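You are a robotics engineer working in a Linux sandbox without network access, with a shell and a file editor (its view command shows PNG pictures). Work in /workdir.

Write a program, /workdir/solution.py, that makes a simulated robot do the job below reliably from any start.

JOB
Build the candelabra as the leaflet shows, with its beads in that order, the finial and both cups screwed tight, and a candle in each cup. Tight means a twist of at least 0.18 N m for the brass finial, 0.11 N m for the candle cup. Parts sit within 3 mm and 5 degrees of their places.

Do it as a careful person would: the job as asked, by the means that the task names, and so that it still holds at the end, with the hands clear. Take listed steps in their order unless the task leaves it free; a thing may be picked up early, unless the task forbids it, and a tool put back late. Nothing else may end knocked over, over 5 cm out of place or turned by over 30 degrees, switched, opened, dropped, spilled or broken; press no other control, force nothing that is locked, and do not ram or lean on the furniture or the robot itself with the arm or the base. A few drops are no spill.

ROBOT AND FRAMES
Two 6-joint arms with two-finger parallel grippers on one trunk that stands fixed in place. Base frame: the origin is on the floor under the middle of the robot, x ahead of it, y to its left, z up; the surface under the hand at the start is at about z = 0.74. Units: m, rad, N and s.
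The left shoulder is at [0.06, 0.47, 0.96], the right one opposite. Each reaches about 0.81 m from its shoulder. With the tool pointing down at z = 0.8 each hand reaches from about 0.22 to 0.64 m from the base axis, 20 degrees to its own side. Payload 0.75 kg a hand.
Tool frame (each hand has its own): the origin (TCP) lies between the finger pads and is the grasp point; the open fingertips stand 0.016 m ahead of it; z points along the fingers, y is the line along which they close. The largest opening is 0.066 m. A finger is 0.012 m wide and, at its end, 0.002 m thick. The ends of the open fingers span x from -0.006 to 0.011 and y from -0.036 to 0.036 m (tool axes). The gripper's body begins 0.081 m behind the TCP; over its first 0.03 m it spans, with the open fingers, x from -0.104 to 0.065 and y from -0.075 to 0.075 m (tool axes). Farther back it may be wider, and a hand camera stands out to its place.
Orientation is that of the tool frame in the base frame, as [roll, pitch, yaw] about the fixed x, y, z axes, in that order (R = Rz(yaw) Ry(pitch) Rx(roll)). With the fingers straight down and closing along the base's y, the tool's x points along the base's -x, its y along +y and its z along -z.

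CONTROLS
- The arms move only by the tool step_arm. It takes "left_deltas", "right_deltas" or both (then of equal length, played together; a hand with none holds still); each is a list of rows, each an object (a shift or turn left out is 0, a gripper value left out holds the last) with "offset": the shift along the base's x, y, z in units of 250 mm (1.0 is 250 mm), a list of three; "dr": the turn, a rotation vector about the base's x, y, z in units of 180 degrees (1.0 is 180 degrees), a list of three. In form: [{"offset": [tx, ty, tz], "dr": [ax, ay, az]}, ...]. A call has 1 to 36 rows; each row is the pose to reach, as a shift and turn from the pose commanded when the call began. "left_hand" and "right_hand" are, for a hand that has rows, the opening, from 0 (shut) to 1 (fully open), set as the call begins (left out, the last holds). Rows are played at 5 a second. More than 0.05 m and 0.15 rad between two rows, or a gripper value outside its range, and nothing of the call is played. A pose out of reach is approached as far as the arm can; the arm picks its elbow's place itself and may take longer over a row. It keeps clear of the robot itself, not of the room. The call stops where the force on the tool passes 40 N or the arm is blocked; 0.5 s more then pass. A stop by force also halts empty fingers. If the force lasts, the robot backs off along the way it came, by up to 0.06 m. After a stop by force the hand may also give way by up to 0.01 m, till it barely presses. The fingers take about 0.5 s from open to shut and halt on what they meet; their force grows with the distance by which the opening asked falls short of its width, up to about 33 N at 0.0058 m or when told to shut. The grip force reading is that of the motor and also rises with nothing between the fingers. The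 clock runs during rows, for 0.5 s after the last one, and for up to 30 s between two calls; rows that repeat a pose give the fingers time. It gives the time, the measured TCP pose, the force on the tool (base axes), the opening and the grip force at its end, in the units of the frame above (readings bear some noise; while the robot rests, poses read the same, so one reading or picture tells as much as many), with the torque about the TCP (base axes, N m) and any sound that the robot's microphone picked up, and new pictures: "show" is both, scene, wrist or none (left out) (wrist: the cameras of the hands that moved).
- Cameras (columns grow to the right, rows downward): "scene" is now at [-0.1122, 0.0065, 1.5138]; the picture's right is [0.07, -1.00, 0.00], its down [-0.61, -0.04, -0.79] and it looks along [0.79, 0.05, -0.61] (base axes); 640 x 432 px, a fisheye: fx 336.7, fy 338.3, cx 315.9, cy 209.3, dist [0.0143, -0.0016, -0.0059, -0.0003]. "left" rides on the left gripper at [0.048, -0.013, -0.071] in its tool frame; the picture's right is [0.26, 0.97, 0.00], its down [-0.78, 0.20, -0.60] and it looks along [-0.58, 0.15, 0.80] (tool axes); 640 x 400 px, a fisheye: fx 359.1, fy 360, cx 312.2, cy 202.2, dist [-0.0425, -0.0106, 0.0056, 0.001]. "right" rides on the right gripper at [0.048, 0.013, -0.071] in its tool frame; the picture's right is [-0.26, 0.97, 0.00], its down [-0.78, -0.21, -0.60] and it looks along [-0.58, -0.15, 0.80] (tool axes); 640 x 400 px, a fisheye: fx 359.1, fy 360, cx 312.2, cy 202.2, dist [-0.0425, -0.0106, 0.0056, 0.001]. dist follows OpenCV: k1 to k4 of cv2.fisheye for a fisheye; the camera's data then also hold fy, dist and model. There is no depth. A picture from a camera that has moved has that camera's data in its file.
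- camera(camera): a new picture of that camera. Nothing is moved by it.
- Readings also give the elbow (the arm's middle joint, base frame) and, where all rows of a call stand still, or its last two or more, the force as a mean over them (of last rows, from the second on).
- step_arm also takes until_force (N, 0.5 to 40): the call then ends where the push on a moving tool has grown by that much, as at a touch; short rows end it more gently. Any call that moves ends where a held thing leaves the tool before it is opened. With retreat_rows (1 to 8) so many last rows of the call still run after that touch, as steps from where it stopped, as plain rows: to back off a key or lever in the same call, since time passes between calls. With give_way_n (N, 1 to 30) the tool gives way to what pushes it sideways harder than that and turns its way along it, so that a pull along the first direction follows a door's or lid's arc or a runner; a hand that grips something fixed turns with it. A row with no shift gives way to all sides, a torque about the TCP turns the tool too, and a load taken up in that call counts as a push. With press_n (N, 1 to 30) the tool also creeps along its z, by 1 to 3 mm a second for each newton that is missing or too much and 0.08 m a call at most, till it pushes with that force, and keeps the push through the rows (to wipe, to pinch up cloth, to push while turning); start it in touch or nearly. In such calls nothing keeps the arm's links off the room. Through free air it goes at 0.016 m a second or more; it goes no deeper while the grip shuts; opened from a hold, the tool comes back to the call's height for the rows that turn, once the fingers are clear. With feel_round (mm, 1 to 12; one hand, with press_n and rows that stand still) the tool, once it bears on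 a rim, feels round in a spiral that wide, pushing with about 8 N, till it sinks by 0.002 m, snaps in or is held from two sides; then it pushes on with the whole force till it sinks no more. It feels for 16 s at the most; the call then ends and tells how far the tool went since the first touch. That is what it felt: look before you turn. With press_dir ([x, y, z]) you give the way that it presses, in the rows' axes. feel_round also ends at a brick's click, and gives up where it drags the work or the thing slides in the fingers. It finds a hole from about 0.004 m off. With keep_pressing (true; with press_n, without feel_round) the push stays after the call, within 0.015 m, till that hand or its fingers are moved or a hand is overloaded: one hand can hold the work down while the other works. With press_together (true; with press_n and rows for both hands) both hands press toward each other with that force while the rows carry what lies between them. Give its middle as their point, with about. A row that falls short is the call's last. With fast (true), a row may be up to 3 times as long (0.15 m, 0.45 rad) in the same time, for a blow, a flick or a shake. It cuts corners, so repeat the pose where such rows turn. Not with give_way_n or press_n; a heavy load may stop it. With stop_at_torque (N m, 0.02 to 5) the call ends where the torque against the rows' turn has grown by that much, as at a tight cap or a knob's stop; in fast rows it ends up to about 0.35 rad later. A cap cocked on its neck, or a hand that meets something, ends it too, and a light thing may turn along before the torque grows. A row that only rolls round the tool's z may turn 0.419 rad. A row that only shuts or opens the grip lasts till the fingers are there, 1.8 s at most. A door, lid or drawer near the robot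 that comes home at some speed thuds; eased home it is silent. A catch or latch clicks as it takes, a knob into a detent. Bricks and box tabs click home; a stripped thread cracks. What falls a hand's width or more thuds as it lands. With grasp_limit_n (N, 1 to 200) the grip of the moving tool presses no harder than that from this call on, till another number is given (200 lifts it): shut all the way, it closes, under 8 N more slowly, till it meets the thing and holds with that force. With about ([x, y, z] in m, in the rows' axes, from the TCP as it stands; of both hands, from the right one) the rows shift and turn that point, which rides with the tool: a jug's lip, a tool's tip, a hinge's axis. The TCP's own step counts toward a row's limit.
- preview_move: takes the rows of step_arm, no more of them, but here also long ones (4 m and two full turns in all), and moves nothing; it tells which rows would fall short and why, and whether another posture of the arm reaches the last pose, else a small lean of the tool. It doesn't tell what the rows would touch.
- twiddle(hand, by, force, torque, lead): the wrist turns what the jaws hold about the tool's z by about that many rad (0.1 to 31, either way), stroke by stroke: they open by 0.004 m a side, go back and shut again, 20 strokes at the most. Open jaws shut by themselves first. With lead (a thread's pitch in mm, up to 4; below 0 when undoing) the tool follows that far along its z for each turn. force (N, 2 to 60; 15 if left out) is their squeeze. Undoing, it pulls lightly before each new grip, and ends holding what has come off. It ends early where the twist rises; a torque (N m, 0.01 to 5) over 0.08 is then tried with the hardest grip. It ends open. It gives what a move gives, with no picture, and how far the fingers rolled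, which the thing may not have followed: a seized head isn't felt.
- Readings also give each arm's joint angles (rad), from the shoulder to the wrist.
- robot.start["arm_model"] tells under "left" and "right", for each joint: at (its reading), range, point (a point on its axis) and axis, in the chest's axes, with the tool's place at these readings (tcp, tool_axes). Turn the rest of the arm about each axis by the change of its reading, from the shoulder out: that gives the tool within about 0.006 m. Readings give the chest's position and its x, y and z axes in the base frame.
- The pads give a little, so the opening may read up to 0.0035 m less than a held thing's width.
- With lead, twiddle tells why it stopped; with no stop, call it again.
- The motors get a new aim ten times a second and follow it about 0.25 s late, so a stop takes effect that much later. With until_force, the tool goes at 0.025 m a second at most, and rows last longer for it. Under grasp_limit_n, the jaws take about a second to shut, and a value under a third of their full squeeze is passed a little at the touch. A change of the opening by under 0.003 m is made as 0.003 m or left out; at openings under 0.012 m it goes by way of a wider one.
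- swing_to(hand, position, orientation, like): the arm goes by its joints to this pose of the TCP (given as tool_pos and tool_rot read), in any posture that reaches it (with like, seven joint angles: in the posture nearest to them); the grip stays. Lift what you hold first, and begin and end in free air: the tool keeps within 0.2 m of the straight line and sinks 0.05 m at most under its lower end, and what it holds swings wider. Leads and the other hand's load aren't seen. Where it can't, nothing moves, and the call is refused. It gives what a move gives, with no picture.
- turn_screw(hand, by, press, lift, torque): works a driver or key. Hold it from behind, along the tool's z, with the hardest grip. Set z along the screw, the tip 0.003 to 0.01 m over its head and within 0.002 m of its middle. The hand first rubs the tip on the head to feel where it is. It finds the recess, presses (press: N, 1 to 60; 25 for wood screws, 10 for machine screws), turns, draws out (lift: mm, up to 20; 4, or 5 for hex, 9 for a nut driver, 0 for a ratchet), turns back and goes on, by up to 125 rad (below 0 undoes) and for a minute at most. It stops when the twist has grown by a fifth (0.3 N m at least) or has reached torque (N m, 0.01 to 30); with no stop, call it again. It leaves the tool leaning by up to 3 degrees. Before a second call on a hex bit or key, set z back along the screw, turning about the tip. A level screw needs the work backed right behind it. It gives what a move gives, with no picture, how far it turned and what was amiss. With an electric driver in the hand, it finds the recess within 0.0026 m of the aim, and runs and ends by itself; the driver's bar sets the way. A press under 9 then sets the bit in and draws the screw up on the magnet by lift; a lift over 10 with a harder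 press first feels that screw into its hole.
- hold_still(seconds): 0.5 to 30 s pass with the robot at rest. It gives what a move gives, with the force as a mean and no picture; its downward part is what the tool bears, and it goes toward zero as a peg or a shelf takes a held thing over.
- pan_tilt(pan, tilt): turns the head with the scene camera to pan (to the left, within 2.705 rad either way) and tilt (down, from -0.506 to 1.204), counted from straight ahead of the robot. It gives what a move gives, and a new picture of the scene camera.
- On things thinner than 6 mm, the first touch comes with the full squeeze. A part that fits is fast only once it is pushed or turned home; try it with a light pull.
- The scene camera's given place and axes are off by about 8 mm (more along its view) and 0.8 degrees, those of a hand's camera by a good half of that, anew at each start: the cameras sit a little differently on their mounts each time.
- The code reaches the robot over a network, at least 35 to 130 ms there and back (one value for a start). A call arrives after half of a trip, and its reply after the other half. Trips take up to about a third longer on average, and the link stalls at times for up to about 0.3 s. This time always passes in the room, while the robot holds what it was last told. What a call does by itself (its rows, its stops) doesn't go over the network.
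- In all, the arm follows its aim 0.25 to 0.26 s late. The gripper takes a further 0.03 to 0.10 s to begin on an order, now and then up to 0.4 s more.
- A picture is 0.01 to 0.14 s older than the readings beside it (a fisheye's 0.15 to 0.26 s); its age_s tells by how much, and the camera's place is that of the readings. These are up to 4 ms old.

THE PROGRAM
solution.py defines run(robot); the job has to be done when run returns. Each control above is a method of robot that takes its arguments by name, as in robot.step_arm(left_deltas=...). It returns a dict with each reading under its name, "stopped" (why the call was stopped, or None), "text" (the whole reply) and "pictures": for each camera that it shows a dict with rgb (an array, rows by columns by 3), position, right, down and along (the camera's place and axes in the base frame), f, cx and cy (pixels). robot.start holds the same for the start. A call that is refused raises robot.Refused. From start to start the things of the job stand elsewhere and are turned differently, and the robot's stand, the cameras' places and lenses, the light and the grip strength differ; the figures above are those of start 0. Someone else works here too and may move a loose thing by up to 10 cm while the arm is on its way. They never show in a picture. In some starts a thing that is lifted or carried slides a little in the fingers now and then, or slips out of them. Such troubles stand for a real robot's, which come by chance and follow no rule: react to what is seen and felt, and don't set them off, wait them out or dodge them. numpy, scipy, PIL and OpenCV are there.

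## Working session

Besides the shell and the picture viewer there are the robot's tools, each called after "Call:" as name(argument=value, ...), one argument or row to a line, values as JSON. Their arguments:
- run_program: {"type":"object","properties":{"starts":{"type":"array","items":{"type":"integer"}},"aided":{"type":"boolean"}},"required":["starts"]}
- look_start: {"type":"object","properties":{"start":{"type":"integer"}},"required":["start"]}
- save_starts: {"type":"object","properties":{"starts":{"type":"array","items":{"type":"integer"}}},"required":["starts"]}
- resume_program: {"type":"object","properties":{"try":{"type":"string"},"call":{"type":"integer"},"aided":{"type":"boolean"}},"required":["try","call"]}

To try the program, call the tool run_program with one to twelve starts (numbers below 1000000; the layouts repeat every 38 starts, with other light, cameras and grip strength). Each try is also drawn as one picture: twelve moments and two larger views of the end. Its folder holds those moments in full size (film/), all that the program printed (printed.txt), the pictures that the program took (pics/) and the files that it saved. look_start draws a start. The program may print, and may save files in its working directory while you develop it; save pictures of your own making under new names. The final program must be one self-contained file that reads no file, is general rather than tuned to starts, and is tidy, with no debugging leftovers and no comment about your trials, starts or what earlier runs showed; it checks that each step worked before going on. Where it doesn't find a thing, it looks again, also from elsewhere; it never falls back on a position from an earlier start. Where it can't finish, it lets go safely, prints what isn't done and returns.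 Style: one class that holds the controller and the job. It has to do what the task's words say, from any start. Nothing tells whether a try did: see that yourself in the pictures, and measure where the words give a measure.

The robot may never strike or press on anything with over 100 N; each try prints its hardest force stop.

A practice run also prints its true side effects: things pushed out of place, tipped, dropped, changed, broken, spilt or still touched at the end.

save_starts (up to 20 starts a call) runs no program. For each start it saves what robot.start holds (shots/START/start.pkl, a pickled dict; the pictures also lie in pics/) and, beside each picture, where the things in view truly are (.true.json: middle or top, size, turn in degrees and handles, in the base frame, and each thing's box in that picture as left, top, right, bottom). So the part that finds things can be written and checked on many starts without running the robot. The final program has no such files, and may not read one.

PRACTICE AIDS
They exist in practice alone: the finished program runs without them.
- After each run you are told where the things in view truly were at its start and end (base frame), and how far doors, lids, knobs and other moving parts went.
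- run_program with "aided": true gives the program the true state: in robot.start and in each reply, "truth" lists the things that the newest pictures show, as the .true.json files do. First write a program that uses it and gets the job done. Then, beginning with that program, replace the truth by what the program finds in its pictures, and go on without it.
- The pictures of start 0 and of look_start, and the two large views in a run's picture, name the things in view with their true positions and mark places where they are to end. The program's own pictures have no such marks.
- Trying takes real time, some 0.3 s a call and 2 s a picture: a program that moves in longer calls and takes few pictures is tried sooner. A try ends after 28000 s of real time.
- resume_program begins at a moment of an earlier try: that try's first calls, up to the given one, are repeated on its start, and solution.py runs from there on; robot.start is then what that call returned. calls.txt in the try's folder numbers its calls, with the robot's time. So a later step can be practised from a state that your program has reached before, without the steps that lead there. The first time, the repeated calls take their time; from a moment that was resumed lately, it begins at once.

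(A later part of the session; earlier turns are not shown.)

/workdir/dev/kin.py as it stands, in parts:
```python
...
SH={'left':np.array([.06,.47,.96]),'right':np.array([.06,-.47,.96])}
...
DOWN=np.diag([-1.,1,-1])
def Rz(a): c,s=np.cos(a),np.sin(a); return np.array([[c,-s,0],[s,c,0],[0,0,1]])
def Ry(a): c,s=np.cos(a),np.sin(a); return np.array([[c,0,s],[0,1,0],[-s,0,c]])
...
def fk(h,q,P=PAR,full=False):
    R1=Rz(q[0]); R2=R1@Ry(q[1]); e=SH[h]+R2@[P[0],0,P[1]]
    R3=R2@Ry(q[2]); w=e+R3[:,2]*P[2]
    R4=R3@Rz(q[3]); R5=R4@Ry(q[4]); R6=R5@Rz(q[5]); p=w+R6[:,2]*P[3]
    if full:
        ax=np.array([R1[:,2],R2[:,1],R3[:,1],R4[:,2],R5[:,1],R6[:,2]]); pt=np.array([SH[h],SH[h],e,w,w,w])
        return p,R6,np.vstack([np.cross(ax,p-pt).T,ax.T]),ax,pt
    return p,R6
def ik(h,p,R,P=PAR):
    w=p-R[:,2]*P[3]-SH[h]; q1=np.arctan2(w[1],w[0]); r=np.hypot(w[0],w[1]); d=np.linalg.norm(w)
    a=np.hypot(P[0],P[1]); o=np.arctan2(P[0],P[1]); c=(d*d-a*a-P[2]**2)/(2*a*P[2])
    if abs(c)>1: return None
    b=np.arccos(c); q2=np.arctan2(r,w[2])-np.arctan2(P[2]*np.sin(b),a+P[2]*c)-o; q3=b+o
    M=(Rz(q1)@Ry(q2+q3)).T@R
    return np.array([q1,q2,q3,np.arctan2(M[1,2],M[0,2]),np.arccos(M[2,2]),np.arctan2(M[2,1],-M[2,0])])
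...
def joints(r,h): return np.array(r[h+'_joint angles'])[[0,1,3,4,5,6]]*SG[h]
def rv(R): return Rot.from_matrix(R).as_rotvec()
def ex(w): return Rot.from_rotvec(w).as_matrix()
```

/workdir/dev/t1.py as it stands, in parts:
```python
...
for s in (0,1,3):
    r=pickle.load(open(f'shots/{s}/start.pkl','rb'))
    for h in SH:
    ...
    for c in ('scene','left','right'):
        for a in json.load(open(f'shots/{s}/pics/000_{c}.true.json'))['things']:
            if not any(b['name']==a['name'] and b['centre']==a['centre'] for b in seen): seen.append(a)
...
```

View /workdir/view/a.png

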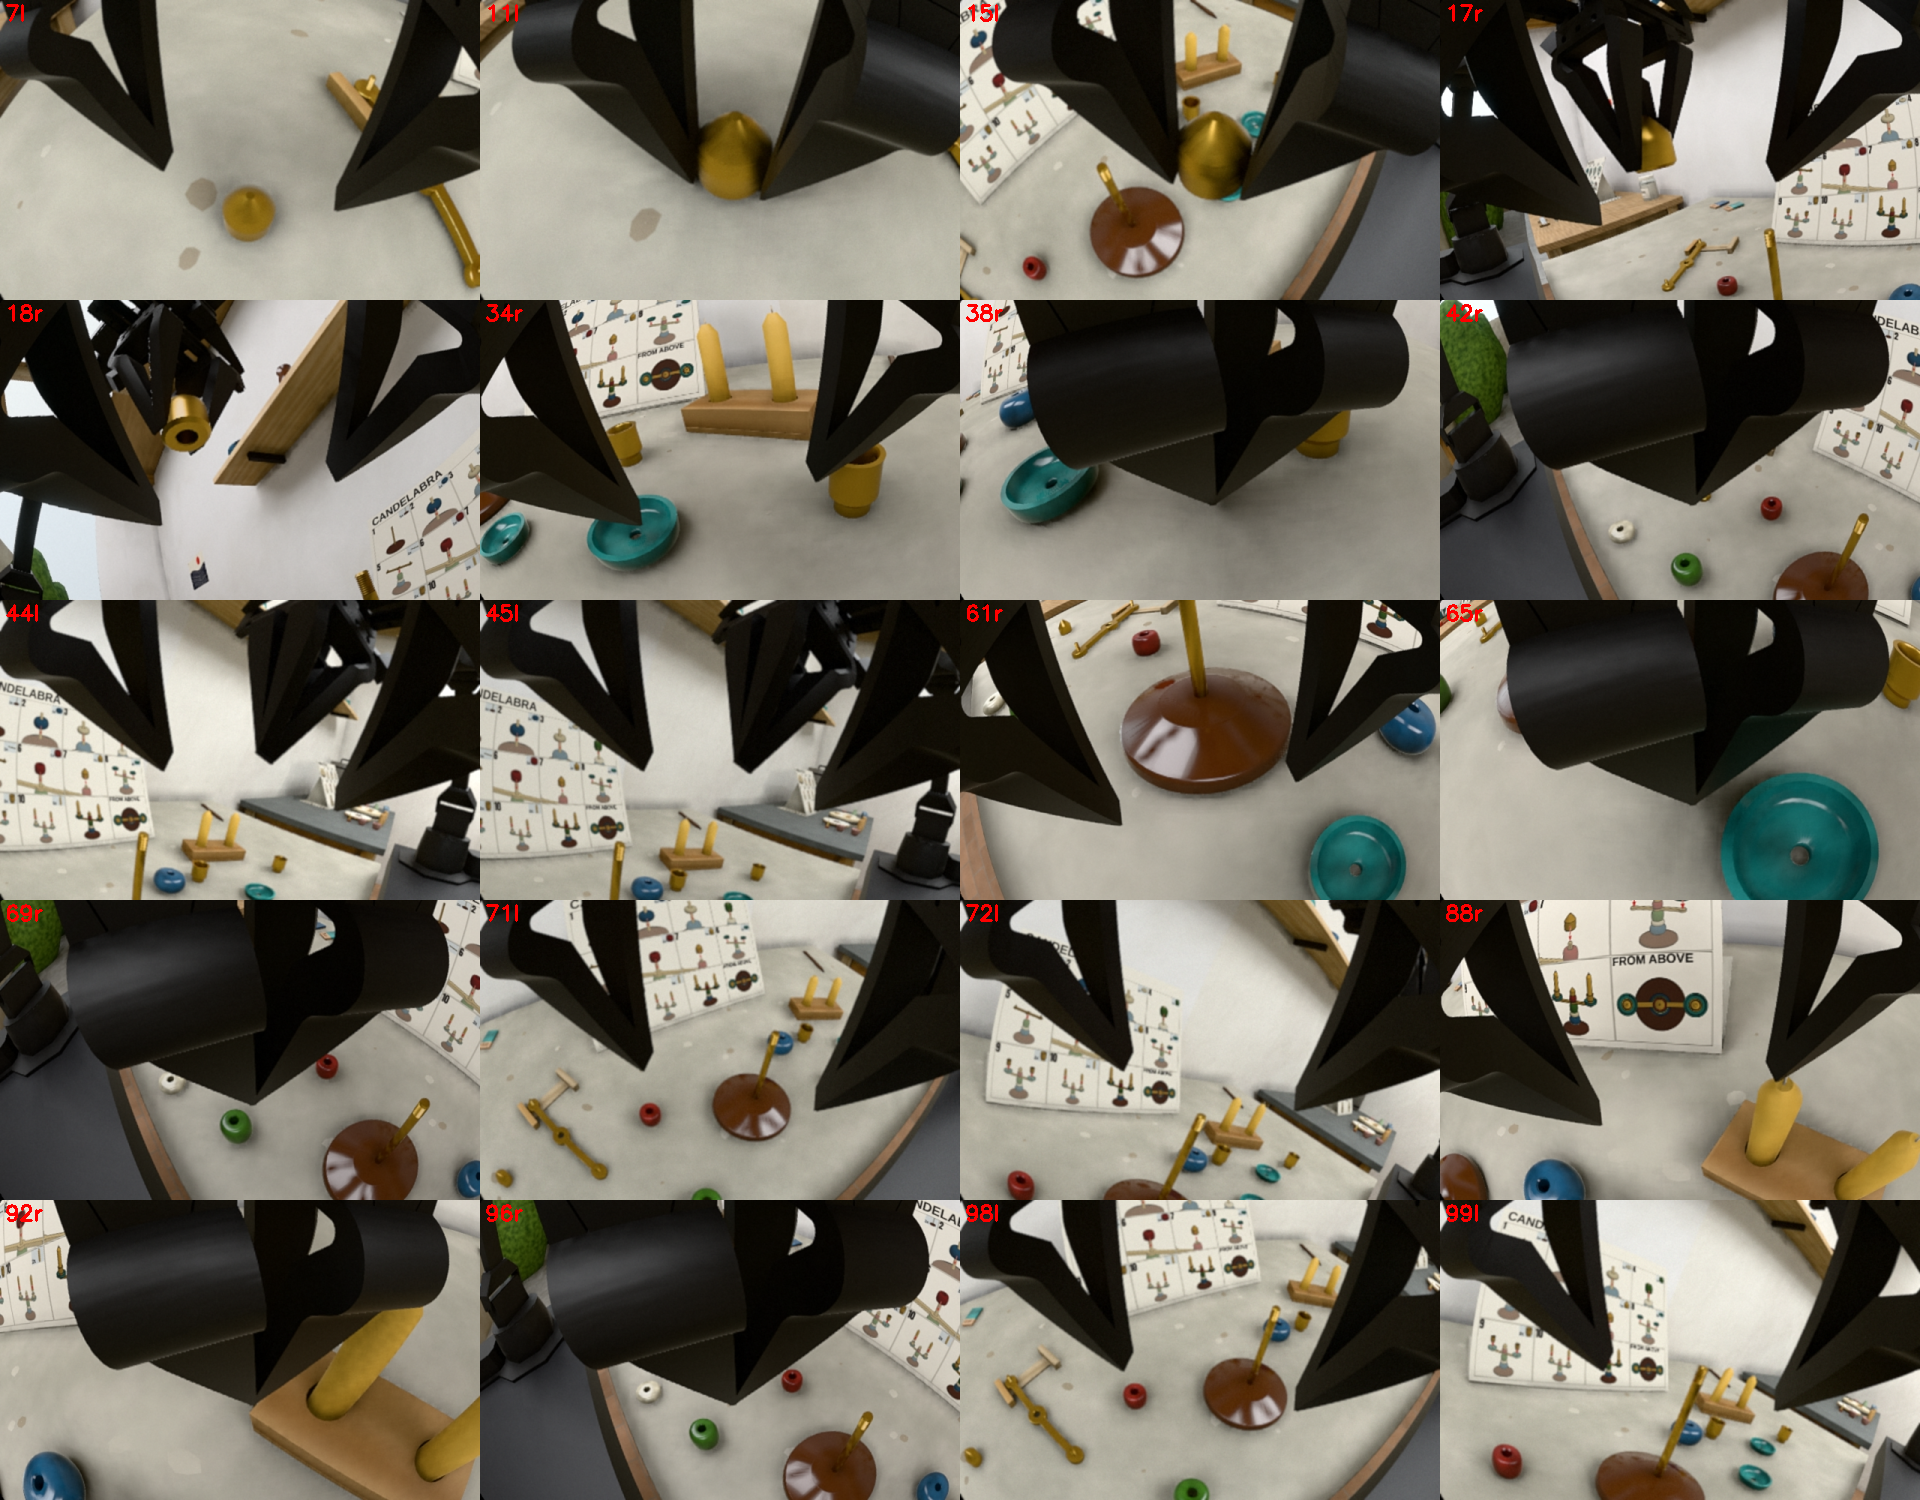

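```bash
cd /workdir && cat > dev/base0.py <<'E'
import pickle
def ori(h,p,pitch=0,yaw=0):
    d=np.array(p)[:2]-SH[h][:2]
    return Rz(np.arctan2(d[1],d[0])+yaw)@Ry(-pitch)@DOWN
class C:
    def __init__(s,r):
        s.r=r; s.last=r.start; s.log=[r.start]; s.cmd={h:ik(h,*s.pose(h)) for h in SH}; s.quiet=False
    def pose(s,h): return pose(s.last,h)
    def q(s,h): return ik(h,*s.pose(h))
    def do(s,name,**k):
        s.last=getattr(s.r,name)(**k); s.last['cmd']=dict(s.cmd); s.log.append(s.last); return s.last
    def sync(s,h):
        p,R=fk(h,s.cmd[h])
        s.do('swing_to',hand=h,position=list(p),orientation=list(Rot.from_matrix(R).as_euler('xyz')),like=list(s.last[h+'_joint angles']))
        print('sync',s.last['time_s'],np.round(s.q(h)-s.cmd[h],4),s.extra())
    def path(s,h,qs,show=None,hold=0,grip=None,**k):
        p0,R0=fk(h,s.cmd[h]); rows=[]
        for q in qs:
            p,R=fk(h,q); rows.append({'offset':list((p-p0)/.25),'dr':list(rv(R@R0.T)/np.pi)})
        if show: hold+=2; k['show']=show
        rows+=[rows[-1]]*hold
        if grip is not None: k[h+'_hand']=grip
        s.cmd[h]=np.array(qs[-1])
        s.do('step_arm',**{h+'_deltas':rows},**k)
        p1,R1=s.pose(h)
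        if not s.quiet or s.extra() or grip is not None: print(len(s.log)-1,h,np.round(p,3),'err',np.round((p1-p)*1e3,1),np.round(rv(R1@R.T),3),'F',s.last[h+'_wrist_force'],'gap',s.last[h+'_finger_gap'],s.last[h+'_finger_force'],s.extra())
        assert not s.last['stopped'] and 'out of reach' not in s.last['text']
        return s.last
    def go(s,h,p,R=None,step=0.04,joint=False,**k):
        p0,R0=fk(h,s.cmd[h])
        if R is None: R=R0
        if p is None: p=p0
        p=np.array(p,float); d=p-p0; w=rv(R@R0.T)
        n=int(max(np.linalg.norm(d)/step,np.linalg.norm(w)/0.12))+1
        if joint: qs=np.linspace(s.cmd[h],ik(h,p,R),n+2)[1:]
        else: qs=[ik(h,p0+d*t,ex(w*t)@R0) for t in np.linspace(0,1,n+1)[1:]]
        return s.path(h,qs,**k)
    def servo(s,h,p,R,n=2):
        s.go(h,p,R); q=ik(h,np.array(p),R)
        for i in range(n): s.path(h,[s.cmd[h]+q-s.q(h)])
    def extra(s):
        return [l for l in s.last['text'].split('\n') if not l.startswith(('time_s','left_','right_','chest','head pan','left joints allow','right joints allow','stops so far'))]
    def save(s): pickle.dump(s.log,open('log.pkl','wb'))
def run(robot):
    c=C(robot); c.quiet=True
    try: job(c,robot)
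    finally: c.save()
E
cat dev/kin.py dev/base0.py - > solution.py <<'E'
def job(c,robot):
    home={h:np.array([0.3,SH[h][1]*0.5,1.0]) for h in SH}
    for h in SH:
        c.go(h,home[h],ori(h,home[h])); print(np.round(c.q(h)-c.cmd[h],4),c.last['time_s']); c.sync(h)
    for name,zg in (('brass finial',0.760),('candle cup',0.768),('drip dish',0.759),('beeswax candle',0.82),('blue clay bead',0.762),('cream clay bead',0.759),('green clay bead',0.765),('red clay bead',0.76),('candelabra arm',0.759)):
        T=c.do('camera',camera='scene')['truth']
        t=[t for t in T if t['name']==name][0]; p=np.array(t['centre']); h='left' if p[1]>0 else 'right'; o='right' if h=='left' else 'left'
        print(name)
        R=ori(h,p) if 'arm' not in name else Rz(np.radians(t['yaw']))@DOWN
        c.go(h,[*p[:2],0.95],R); c.servo(h,[*p[:2],zg+0.05],R,1)
        T=c.do('camera',camera=h)['truth']+c.do('camera',camera='scene')['truth']
        p=min([np.array(t['centre']) for t in T if t['name']==name] or [p],key=lambda x:np.linalg.norm(x-p))
        c.servo(h,[*p[:2],zg+0.05],R,1)
        c.servo(h,[*p[:2],zg],R); c.go(h,None,grip=0,show='wrist',hold=3)
        c.go(h,[*p[:2],1.0],R)
        m=np.array([0.28,0,1.0]); c.servo(h,m,ori(h,m),1); c.do('camera',camera=h)
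        u=-ori(o,m)[:,0]; dz=0.74-zg+(0.03 if 'wax' in name else 0.01)
        sg=1 if h=='left' else -1
        c.go(h,m,ori(h,m,0,sg*(2.2 if 'arm' not in name else 0.7)),joint=True)
        back=0.1 if 'arm' not in name else 0.13
        c.go(o,m-u*back+[0,0,dz-0.03],ori(o,m,0.7),show='wrist',joint=True)
        c.go(h,m+[0,0,0.05],ex(np.cross(u,[0,0,-1])*0.3)@ori(h,m,0,sg*(2.2 if 'arm' not in name else 0.7)),joint=True,hold=2)
        c.do('camera',camera=o)
        c.go(o,home[o],ori(o,home[o]),joint=True)
        c.go(h,[*p[:2],1.0],R,joint=True); c.servo(h,[*p[:2],zg+0.04],R,1); c.servo(h,[*p[:2],zg+0.001],R); c.go(h,None,grip=1,hold=3)
        c.go(h,[*p[:2],0.95],R); c.go(h,home[h],ori(h,home[h]))
    print('friction from',len(c.log))
    for h in SH:
        m=np.array([0.33,SH[h][1]*0.15,0.9]); c.go(h,m,ori(h,m),joint=True); q0=c.cmd[h].copy()
        for i,d in enumerate(list(range(0,40,4))+list(range(40,-40,-4))+list(range(-40,20,4))):
            c.path(h,[q0+d*1e-3*np.array([1,1,-1,1,1,1])],show='wrist' if i%2==0 else None,hold=i%2*2)
        c.go(h,home[h],ori(h,home[h]),joint=True)
E
```

```text
(no output)
```

Call:
run_program(
  starts=[2],
  aided=true,
)

```text
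start 2: the program ran to its end; ended at 477 s after 368 calls; force stops 0; side effects: none; picture: runs/006_start2/film.png
truly, at the start (base frame, m): candelabra foot middle [0.389, 0.007, 0.818], turned 76.0 degrees; blue clay bead middle [0.477, -0.125, 0.755], turned 179.0 degrees; cream clay bead middle [0.247, 0.277, 0.748], turned 55.0 degrees; green clay bead middle [0.289, 0.15, 0.759], turned -107.0 degrees; candelabra arm middle [0.466, 0.299, 0.753], turned 29.0 degrees; red clay bead middle [0.443, 0.154, 0.752], turned -45.0 degrees; drip dish middle [0.346, -0.126, 0.746], turned 82.0 degrees; beeswax candle middle [0.546, -0.268, 0.795], turned -110.0 degrees; drip dish middle [0.377, -0.247, 0.746], turned -122.0 degrees; beeswax candle middle [0.521, -0.334, 0.795], turned -110.0 degrees; brass finial middle [0.424, 0.422, 0.756], turned -136.0 degrees; candle cup middle [0.4, -0.368, 0.757], turned 135.0 degrees; candle cup middle [0.473, -0.191, 0.757], turned -105.0 degrees; candle block middle [0.534, -0.301, 0.753], turned -110.0 degrees; leaflet middle [0.724, -0.006, 0.873], turned -86.0 degrees; arm rest middle [0.549, 0.311, 0.747], turned -62.0 degrees
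truly, at the end (base frame, m): candelabra foot middle [0.389, 0.007, 0.818], turned 76.0 degrees; blue clay bead middle [0.477, -0.128, 0.755], turned 179.0 degrees; cream clay bead middle [0.247, 0.274, 0.748], turned 56.0 degrees; green clay bead middle [0.289, 0.147, 0.759], turned -108.0 degrees; candelabra arm middle [0.465, 0.299, 0.753], turned 26.0 degrees; red clay bead middle [0.44, 0.154, 0.752], turned -46.0 degrees; drip dish middle [0.346, -0.13, 0.746], turned 82.0 degrees; beeswax candle middle [0.491, -0.267, 0.767], turned -97.0 degrees; drip dish middle [0.377, -0.247, 0.746], turned -122.0 degrees; beeswax candle middle [0.52, -0.335, 0.795], turned -109.0 degrees; brass finial middle [0.425, 0.422, 0.756], turned -132.0 degrees; candle cup middle [0.441, -0.313, 0.757], turned 134.0 degrees; candle cup middle [0.473, -0.191, 0.757], turned -105.0 degrees; candle block middle [0.532, -0.302, 0.753], turned -109.0 degrees; arm rest middle [0.546, 0.318, 0.747], turned -60.0 degrees
[ 0.0057  0.0165 -0.027  -0.023   0.0207  0.0087] 2.0
sync 2.8 [ 0.0035  0.0123  0.0006 -0.0057  0.0011  0.0044] []
[-0.0084  0.011   0.0022  0.0129  0.0048 -0.0028] 4.8
sync 5.7 [-0.0028  0.0106  0.0032  0.0016  0.0002 -0.0029] []
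brass finial
16 left [0.423 0.423 0.761] err [-1.  -0.6 -3.7] [ 0.004  0.012 -0.005] F [0.6, 0.0, 1.9] gap 0.0247 32.7 []
32 left [0.425 0.423 0.766] err [-2.8 -0.  -8.4] [ 0.004  0.017 -0.003] F [-1.0, 0.3, 1.2] gap 0.0658 0.0 []
candle cup
46 right [ 0.441 -0.314  0.773] err [-4.5 -0.7 -8.8] [-0.009  0.024  0.002] F [2.6, 1.6, 1.1] gap 0.0283 32.6 []
62 right [ 0.442 -0.31   0.774] err [-3.3 -1.9 -7.8] [-0.008  0.02  -0.001] F [2.0, 1.3, 0.9] gap 0.066 0.1 []
drip dish
76 right [ 0.35  -0.122  0.763] err [-4.2 -2.8 -5.1] [-0.01   0.009 -0.004] F [0.4, 0.4, 1.2] gap 0.0542 33.4 []
92 right [ 0.348 -0.122  0.764] err [-3.9 -4.9 -5.1] [-0.012  0.012 -0.003] F [0.1, -0.8, 2.4] gap 0.066 0.1 []
beeswax candle
106 right [ 0.549 -0.267  0.831] err [ -4.9  -1.4 -16.7] [-0.01   0.036 -0.003] F [-1.6, 0.3, 0.3] gap 0.0197 33.0 []
122 right [ 0.536 -0.269  0.796] err [-1.7 -1.4 -4.8] [-0.003  0.008 -0.003] F [1.6, 0.1, 1.6] gap 0.0655 0.1 []
blue clay bead
136 right [ 0.481 -0.12   0.77 ] err [-3.3 -3.8 -7.7] [-0.013  0.011  0.004] F [0.0, -0.4, 4.9] gap 0.0523 33.0 []
152 right [ 0.479 -0.122  0.766] err [-1.9 -3.3 -5.5] [-0.008  0.012  0.   ] F [-0.4, -0.7, 1.9] gap 0.066 0.0 []
cream clay bead
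166 left [0.246 0.278 0.761] err [-0.6  0.6 -5.2] [0.009 0.011 0.003] F [2.7, -1.6, 3.7] gap 0.0418 33.3 []
182 left [0.246 0.278 0.76 ] err [-0.   0.2 -2.3] [ 0.008  0.006 -0.001] F [2.9, -2.3, 1.4] gap 0.0658 0.1 []
green clay bead
196 left [0.291 0.148 0.767] err [-4.2  3.9 -4.2] [ 0.015  0.011 -0.003] F [-3.2, 4.4, 0.4] gap 0.0382 33.5 []
212 left [0.291 0.143 0.77 ] err [-2.3  7.5 -5.1] [0.021 0.012 0.003] F [-0.7, 1.1, 1.1] gap 0.066 0.0 []
red clay bead
226 left [0.444 0.155 0.767] err [  2.6   6.5 -11. ] [ 0.017  0.007 -0.   ] F [9.0, -1.0, 3.6] gap 0.0319 33.0 []
242 left [0.446 0.15  0.768] err [ -4.6   6.2 -10.7] [ 0.019  0.021 -0.004] F [2.4, -2.0, 0.8] gap 0.0655 0.0 []
candelabra arm
256 left [0.467 0.299 0.762] err [-4.   5.5 -5.7] [0.014 0.02  0.005] F [-1.2, 3.3, 5.7] gap 0.0295 33.1 []
272 left [0.472 0.298 0.764] err [-8.2  0.9 -5.3] [ 0.01   0.026 -0.002] F [-1.2, 0.6, 0.6] gap 0.066 0.0 []
friction from 275
```

```bash
cd /workdir && python3 - <<'E'
import pickle,numpy as np,cv2
L=pickle.load(open('runs/006_start2/log.pkl','rb'))
print([(i,list(r['pictures'])[0][0]) for i,r in enumerate(L[:70]) if r.get('pictures')])
ims=[]
for k in range(9):
    for j in (22,24):
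        p=list(L[j+30*k]['pictures'].values())[0]['rgb'][::-1,::-1,::-1]
        im=p[0:260,190:450]
        ims.append(cv2.resize(np.ascontiguousarray(im),None,fx=1.25,fy=1.25,interpolation=cv2.INTER_CUBIC))
cv2.imwrite('view/a.png',np.vstack([np.hstack(ims[i:i+6]) for i in range(0,18,6)]))
import sys; sys.path.insert(0,'dev')
from kin import *
np.set_printoptions(precision=1,suppress=True,linewidth=170)
for h,a in (('left',275),('right',322)):
    q0=L[a]['cmd'][h]
    for r in L[a:a+46]:
        print(h[0],'%.0f'%((r['cmd'][h]-q0)[0]*1e3),(joints(r,h)-q0)*1e3*[1,1,-1,1,1,1],r[h+'_wrist_force'])
E
```

```text
[(0, 's'), (5, 's'), (9, 'l'), (10, 's'), (16, 'l'), (20, 'l'), (22, 'r'), (24, 'r'), (35, 's'), (39, 'r'), (40, 's'), (46, 'r'), (50, 'r'), (52, 'l'), (54, 'l'), (65, 's'), (69, 'r')]
l 0 [  4.5   4.8 -14.   -2.    7.6   2. ] [-4.1, 5.7, -0.9]
l 0 [ 2.5  7.8 -9.  -2.   5.6  2. ] [-3.6, 6.5, -0.4]
l 4 [ 2.5 11.8 -7.   2.   5.6  2. ] [-3.6, 6.2, -0.2]
l 8 [ 4.5 18.8  2.  12.   9.6  2. ] [-5.4, 7.0, -0.6]
l 12 [ 9.5 19.8  7.  12.  14.6  7. ] [-5.9, 6.1, -0.5]
l 16 [14.5 25.8 12.  16.  21.6 12. ] [-5.0, 7.2, -1.2]
l 20 [16.5 26.8 14.  16.  21.6 14. ] [-4.2, 6.8, -0.9]
l 24 [21.5 33.8 19.  23.  28.6 26. ] [-1.3, 3.1, 1.9]
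l 28 [25.5 33.8 19.  23.  26.6 28. ] [-1.4, 2.7, 1.5]
l 32 [28.5 40.8 23.  28.  33.6 30. ] [-6.4, 6.2, -1.2]
l 36 [32.5 44.8 28.  37.  35.6 33. ] [-4.8, 7.2, -0.9]
l 40 [39.5 46.8 30.  37.  35.6 35. ] [-4.6, 5.3, 0.1]
l 36 [39.5 47.8 30.  37.  35.6 35. ] [-2.0, 3.6, 0.4]
l 32 [35.5 47.8 28.  35.  32.6 33. ] [2.4, -2.9, 1.1]
l 28 [28.5 47.8 28.  35.  30.6 26. ] [2.8, -3.4, 1.1]
l 24 [27.5 47.8 19.  26.  21.6 26. ] [0.5, -0.3, -0.8]
l 20 [21.5 47.8 17.  26.  21.6 21. ] [1.6, -1.2, 0.0]
l 16 [18.5 46.8 12.  17.  16.6 21. ] [4.8, -5.8, -0.6]
l 12 [13.5 46.8 12.  17.  16.6 16. ] [1.7, -0.7, -0.7]
l 8 [11.5 46.8  7.   7.  11.6 14. ] [5.3, -7.1, 0.0]
l 4 [ 6.5 46.8  5.   7.   9.6 12. ] [3.9, -6.3, 0.0]
l 0 [ 4.5 44.8 -2.   3.   2.6  3. ] [5.8, -7.4, -1.2]
l -4 [-0.5 42.8 -5.  -2.  -1.4  0. ] [4.2, -5.7, -0.4]
l -8 [-4.5 40.8 -5.  -5.  -1.4 -2. ] [3.1, -4.2, -1.9]
l -12 [ -9.5  32.8 -11.  -12.  -11.4  -7. ] [4.1, -5.1, -1.0]
l -16 [-13.5  25.8 -17.  -14.  -15.4 -10. ] [5.1, -7.2, 0.1]
l -20 [-18.5  25.8 -17.  -14.  -15.4 -16. ] [3.8, -6.7, -0.6]
l -24 [-25.5  21.8 -17.  -16.  -15.4 -30. ] [4.7, -5.5, -1.6]
l -28 [-25.5  16.8 -23.  -26.  -22.4 -30. ] [5.5, -7.9, -1.2]
l -32 [-30.5  11.8 -28.  -28.  -25.4 -31. ] [4.6, -7.5, -0.6]
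l -36 [-37.5   9.8 -30.  -30.  -29.4 -37. ] [5.2, -7.3, -0.5]
l -40 [-39.5   0.8 -42.  -38.  -41.4 -38. ] [3.4, -7.1, -0.5]
l -36 [-39.5   0.8 -44.  -37.  -41.4 -38. ] [3.8, -7.2, 0.0]
l -32 [-35.5   0.8 -44.  -33.  -32.4 -37. ] [-2.0, 1.4, -2.6]
l -28 [-28.5   0.8 -42.  -33.  -30.4 -31. ] [-1.1, 0.6, -2.1]
l -24 [-27.5   0.8 -31.  -26.  -23.4 -24. ] [-3.6, 5.0, -1.3]
l -20 [-21.5   0.8 -31.  -26.  -23.4 -21. ] [-1.7, 1.0, -0.3]
l -16 [-18.5   0.8 -30.  -16.  -22.4 -17. ] [-2.2, 2.7, -0.9]
l -12 [-18.5   0.8 -24.  -12.  -15.4 -17. ] [-4.1, 4.8, -1.2]
l -8 [-11.5   0.8 -21.   -9.  -11.4 -14. ] [-3.9, 6.2, -0.7]
l -4 [ -7.5   2.8 -19.   -9.  -11.4  -9. ] [-4.7, 6.6, -0.8]
l 0 [-4.5 11.8 -7.  -3.   0.6 -9. ] [-3.4, 5.8, -0.3]
l 4 [-0.5 16.8  0.   5.   4.6  0. ] [-4.3, 5.4, -0.5]
l 8 [ 4.5 18.8  3.   7.   4.6  5. ] [-4.4, 4.5, -0.6]
l 12 [ 7.5 23.8  9.  10.  14.6  7. ] [-5.7, 6.5, -0.9]
l 16 [14.5 23.8  9.  10.  14.6 14. ] [-1.7, 2.3, 0.2]
r 0 [ -2.5   2.8 -14.    0.    4.6  -0. ] [-3.7, -5.9, 0.2]
r 0 [ -0.5   5.8 -11.   -2.    2.6  -0. ] [-3.1, -6.0, 0.3]
r 4 [ 0.5  7.8 -7.   2.   2.6 -0. ] [-3.8, -4.8, 0.9]
r 8 [ 7.5 12.8 -5.   2.   4.6  5. ] [-3.7, -6.8, 0.1]
r 12 [13.5 16.8 -2.   3.   5.6 10. ] [-4.9, -5.8, 0.1]
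r 16 [14.5 25.8 10.  12.  16.6 16. ] [-2.7, -4.7, 0.4]
r 20 [21.5 25.8 10.  12.  16.6 23. ] [-1.3, -2.6, 1.0]
r 24 [25.5 32.8 16.  21.  23.6 23. ] [-3.7, -5.6, 0.5]
r 28 [28.5 32.8 16.  21.  23.6 26. ] [-0.6, -2.5, 0.6]
r 32 [30.5 39.8 21.  30.  28.6 31. ] [-3.7, -6.8, 0.5]
r 36 [35.5 39.8 21.  30.  28.6 37. ] [-2.2, -4.3, 0.3]
r 40 [37.5 44.8 26.  38.  35.6 37. ] [-3.5, -6.4, 0.2]
r 36 [37.5 44.8 28.  37.  35.6 37. ] [0.5, -0.4, 0.8]
r 32 [34.5 44.8 26.  35.  35.6 37. ] [1.1, 3.1, 0.6]
r 28 [30.5 44.8 12.  26.  19.6 31. ] [1.0, 1.6, -0.4]
r 24 [25.5 44.8 12.  26.  19.6 30. ] [0.4, 1.9, -0.3]
r 20 [21.5 44.8 12.  26.  19.6 19. ] [1.2, 1.6, -0.5]
r 16 [20.5 44.8 10.  17.  14.6 19. ] [3.1, 4.7, -0.1]
r 12 [14.5 44.8  9.  16.  14.6 14. ] [1.3, 3.3, -0.6]
r 8 [11.5 42.8  9.  10.  14.6 14. ] [2.1, 4.6, -0.5]
r 4 [ 6.5 42.8  3.   7.   4.6  3. ] [3.9, 5.8, 0.5]
r 0 [-0.5 42.8  2.   7.   4.6 -3. ] [2.1, 3.2, -2.2]
r -4 [-0.5 40.8 -2.  -5.  -1.4 -3. ] [3.4, 6.7, -1.4]
r -8 [-7.5 39.8 -2.  -5.  -1.4 -3. ] [4.0, 5.9, -3.0]
r -12 [-11.5  35.8  -4.  -10.   -1.4 -14. ] [4.8, 6.9, -0.5]
r -16 [-13.5  28.8 -16.  -14.  -13.4 -16. ] [4.2, 5.1, -1.5]
r -20 [-18.5  26.8 -16.  -16.  -13.4 -17. ] [4.7, 6.5, -1.2]
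r -24 [-20.5  16.8 -30.  -23.  -25.4 -19. ] [0.6, 2.5, -2.8]
r -28 [-25.5  16.8 -30.  -24.  -25.4 -21. ] [3.7, 4.9, -1.1]
r -32 [-32.5  14.8 -30.  -26.  -25.4 -35. ] [1.8, 3.9, -2.0]
r -36 [-34.5   9.8 -33.  -35.  -32.4 -35. ] [5.7, 7.3, -1.5]
r -40 [-37.5   5.8 -35.  -37.  -32.4 -37. ] [4.5, 7.3, -0.3]
r -36 [-35.5   4.8 -38.  -37.  -36.4 -37. ] [4.7, 7.0, -0.3]
r -32 [-34.5   4.8 -40.  -33.  -36.4 -37. ] [4.1, 5.3, -1.5]
r -28 [-30.5   4.8 -40.  -33.  -32.4 -35. ] [0.3, 0.1, -1.9]
r -24 [-25.5   4.8 -38.  -31.  -27.4 -23. ] [-1.1, -2.2, -2.4]
r -20 [-21.5   4.8 -30.  -23.  -22.4 -21. ] [-1.0, -2.4, -1.7]
r -16 [-18.5   2.8 -30.  -16.  -18.4 -21. ] [-2.4, -3.6, -2.9]
r -12 [-11.5   4.8 -30.  -16.  -18.4 -16. ] [-0.8, -1.1, -0.3]
r -8 [ -7.5   4.8 -26.  -10.  -18.4  -7. ] [-3.6, -3.9, -0.6]
r -4 [ -6.5   4.8 -24.   -7.  -11.4  -7. ] [-3.2, -4.7, -1.8]
r 0 [ -0.5   4.8 -16.   -5.   -8.4  -5. ] [-2.5, -5.4, -0.6]
r 4 [ 0.5 12.8 -5.   5.   2.6 -0. ] [-3.5, -5.7, -1.0]
r 8 [ 6.5 12.8 -4.   5.   4.6  5. ] [-2.0, -3.7, 0.5]
r 12 [13.5 19.8  2.   5.   7.6 10. ] [-4.6, -5.4, -0.3]
r 16 [14.5 25.8  7.  16.  14.6 12. ] [-3.0, -2.8, -1.2]
```

View /workdir/view/a.png

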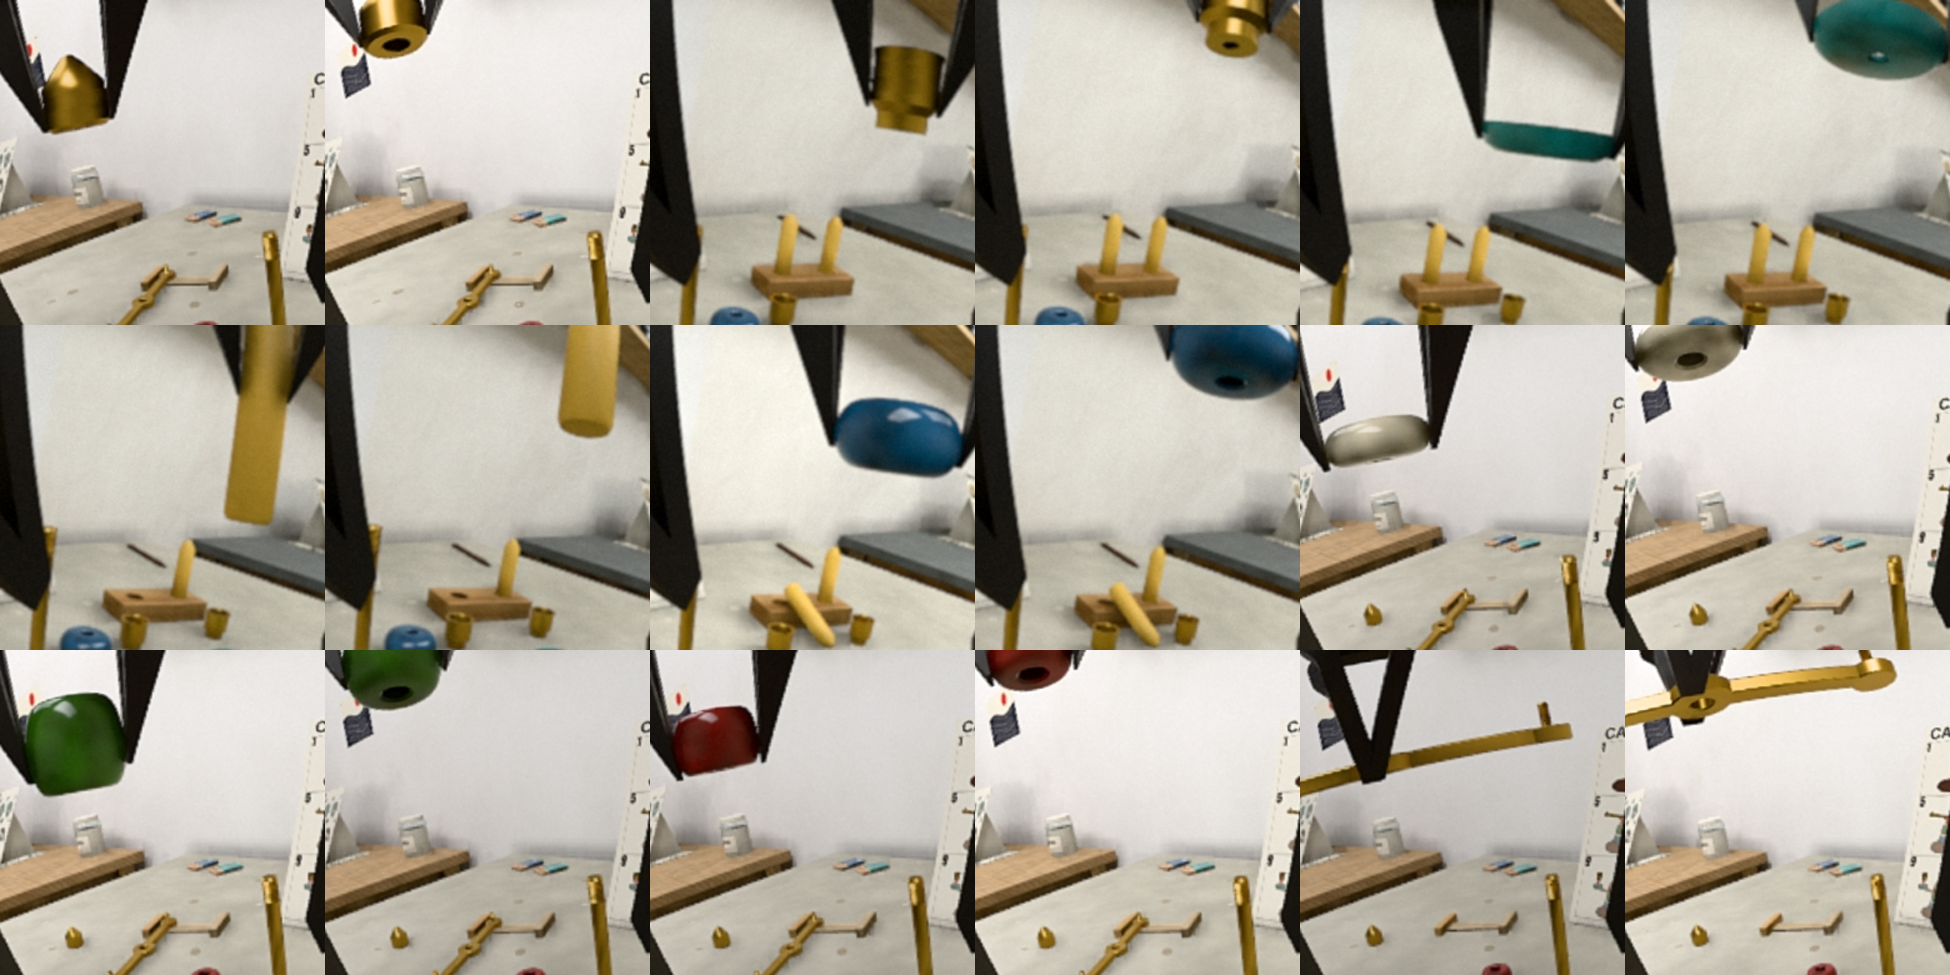

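```bash
cd /workdir && python3 - <<'E'
import pickle,numpy as np,cv2
L=pickle.load(open('runs/006_start2/log.pkl','rb'))
M=pickle.load(open('runs/005_start2/log.pkl','rb'))
K=pickle.load(open('runs/004_start2/log.pkl','rb'))
def crop(r,x,y,w):
    p=list(r['pictures'].values())[0]['rgb'][::-1,::-1,::-1]
    return cv2.resize(cv2.getRectSubPix(np.ascontiguousarray(p),(w,w),(x,y)),(480,480),interpolation=cv2.INTER_CUBIC)
ims=[crop(K[32],358,200,100),crop(K[41],360,268,100),crop(K[50],290,265,100),crop(M[18],248,165,100),
crop(M[61],330,150,260),crop(M[34],500,240,130),crop(M[34],350,90,200),crop(M[38],120,245,160)]
cv2.imwrite('view/a.png',np.vstack([np.hstack(ims[i:i+4]) for i in range(0,8,4)]))
E
```

```text
(no output)
```

View /workdir/view/a.png

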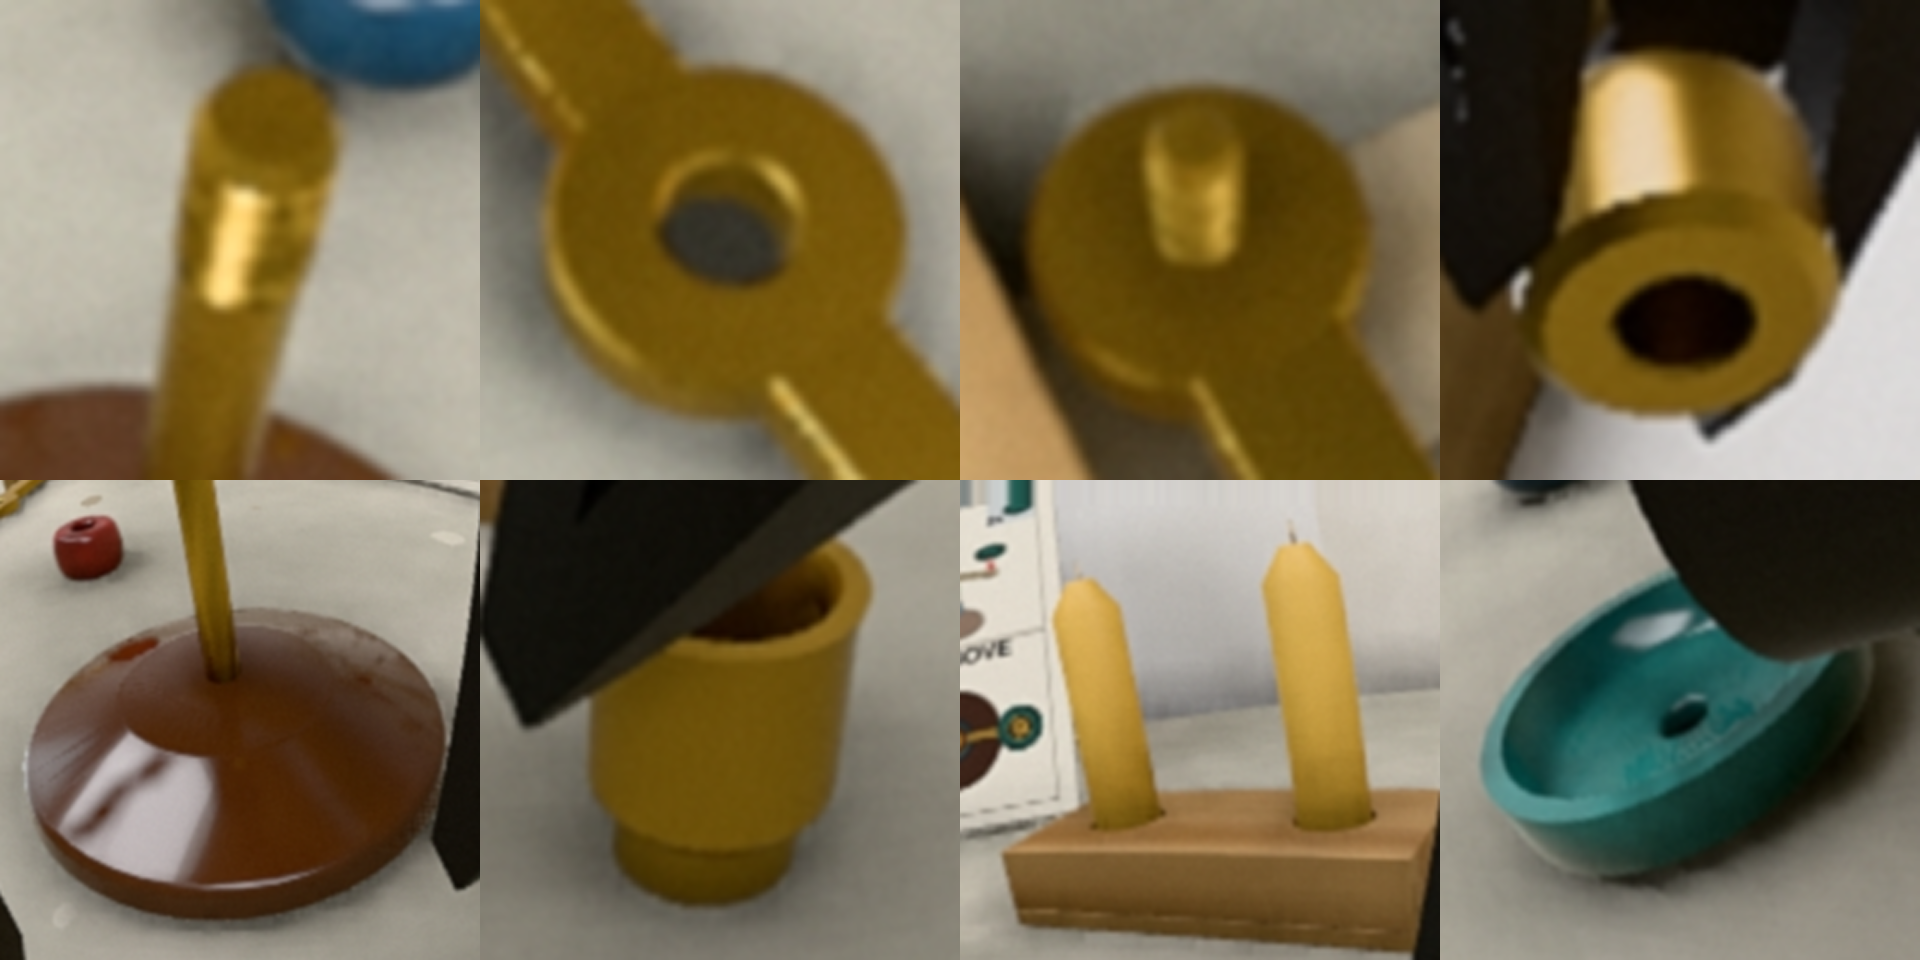

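```bash
cd /workdir && cat > dev/col.py <<'E'
import json,pickle,numpy as np,cv2,collections
np.set_printoptions(precision=2,suppress=True,linewidth=170)
S=collections.defaultdict(list); W=[]
for s in range(38):
    d=pickle.load(open(f'shots/{s}/start.pkl','rb'))
    for c in ('left','right','scene'):
        im=cv2.GaussianBlur(d['pictures'][c]['rgb'].astype(np.float32),(0,0),0.7)
        T=json.load(open(f'shots/{s}/pics/000_{c}.true.json'))['things']
        m=np.zeros(im.shape[:2],bool)
        for t in T:
            if t['name']=='leaflet': continue
            l,tp,r,b=t['box']; m[max(tp-25,0):b+25,max(l-25,0):r+25]=1
        v=im[m]; v=v[(v.max(1)>70)&(v.min(1)>0.7*v.max(1))]
        if len(v)<50: continue
        w=np.median(v,0); W.append(w); S['table'].append(v[::20]/w)
        if c!='scene': S['finger'].append(np.vstack([im[300:390,130:150].reshape(-1,3) if c=='right' else im[300:390,430:440].reshape(-1,3)])[::5]/w)
        for t in T:
            l,tp,r,b=t['box']; x,y=(l+r)//2,(tp+b)//2; k=0.3 if 'arm' not in t['name'] else .5
            a,e=int((r-l)*k),int((b-tp)*k)
            if c=='scene' or min(l,tp)<2 or r>637: continue
            v=im[y-e:y+e+1,x-a:x+a+1].reshape(-1,3)/w
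            S[t['name']].append(v)
W=np.array(W); print(W.min(0),W.max(0),(W/W[:,1:2]).min(0),(W/W[:,1:2]).max(0))
ims=[]
for k,v in S.items():
    if k in('leaflet','modelling stick'): continue
    v=np.vstack(v); g=np.log(v+0.04); u=g[:,0]-g[:,1]; w=g[:,2]-g[:,1]
    ok=v.max(1)>(0.17 if k!='finger' else 0)
    if k in('finger','table'): print(k,np.percentile(v.max(1),[1,5,50,95,99]),np.percentile(u,[1,50,99]),np.percentile(w,[1,50,99]))
    H=np.histogram2d(w[ok],u[ok],400,[[-2.5,1.5],[-2,2]])[0]
    im=cv2.applyColorMap((255*np.log1p(H)/np.log1p(H.max())).astype(np.uint8),cv2.COLORMAP_HOT)
    im[::50]|=70; im[:,::50]|=70; im[250]|=120; im[:,200]|=120
    cv2.putText(im,k,(5,390),0,0.7,(255,255,255),1); ims.append(im)
while len(ims)%5: ims.append(ims[0]*0)
cv2.imwrite('view/a.png',np.vstack([np.hstack(ims[i:i+5]) for i in range(0,len(ims),5)]))
E
python3 dev/col.py
```

```text
Traceback (most recent call last):
  File "/workdir/dev/col.py", line 12, in <module>
    l,tp,r,b=t['box']; m[max(tp-25,0):b+25,max(l-25,0):r+25]=1
             ~^^^^^^^
KeyError: 'box'
```

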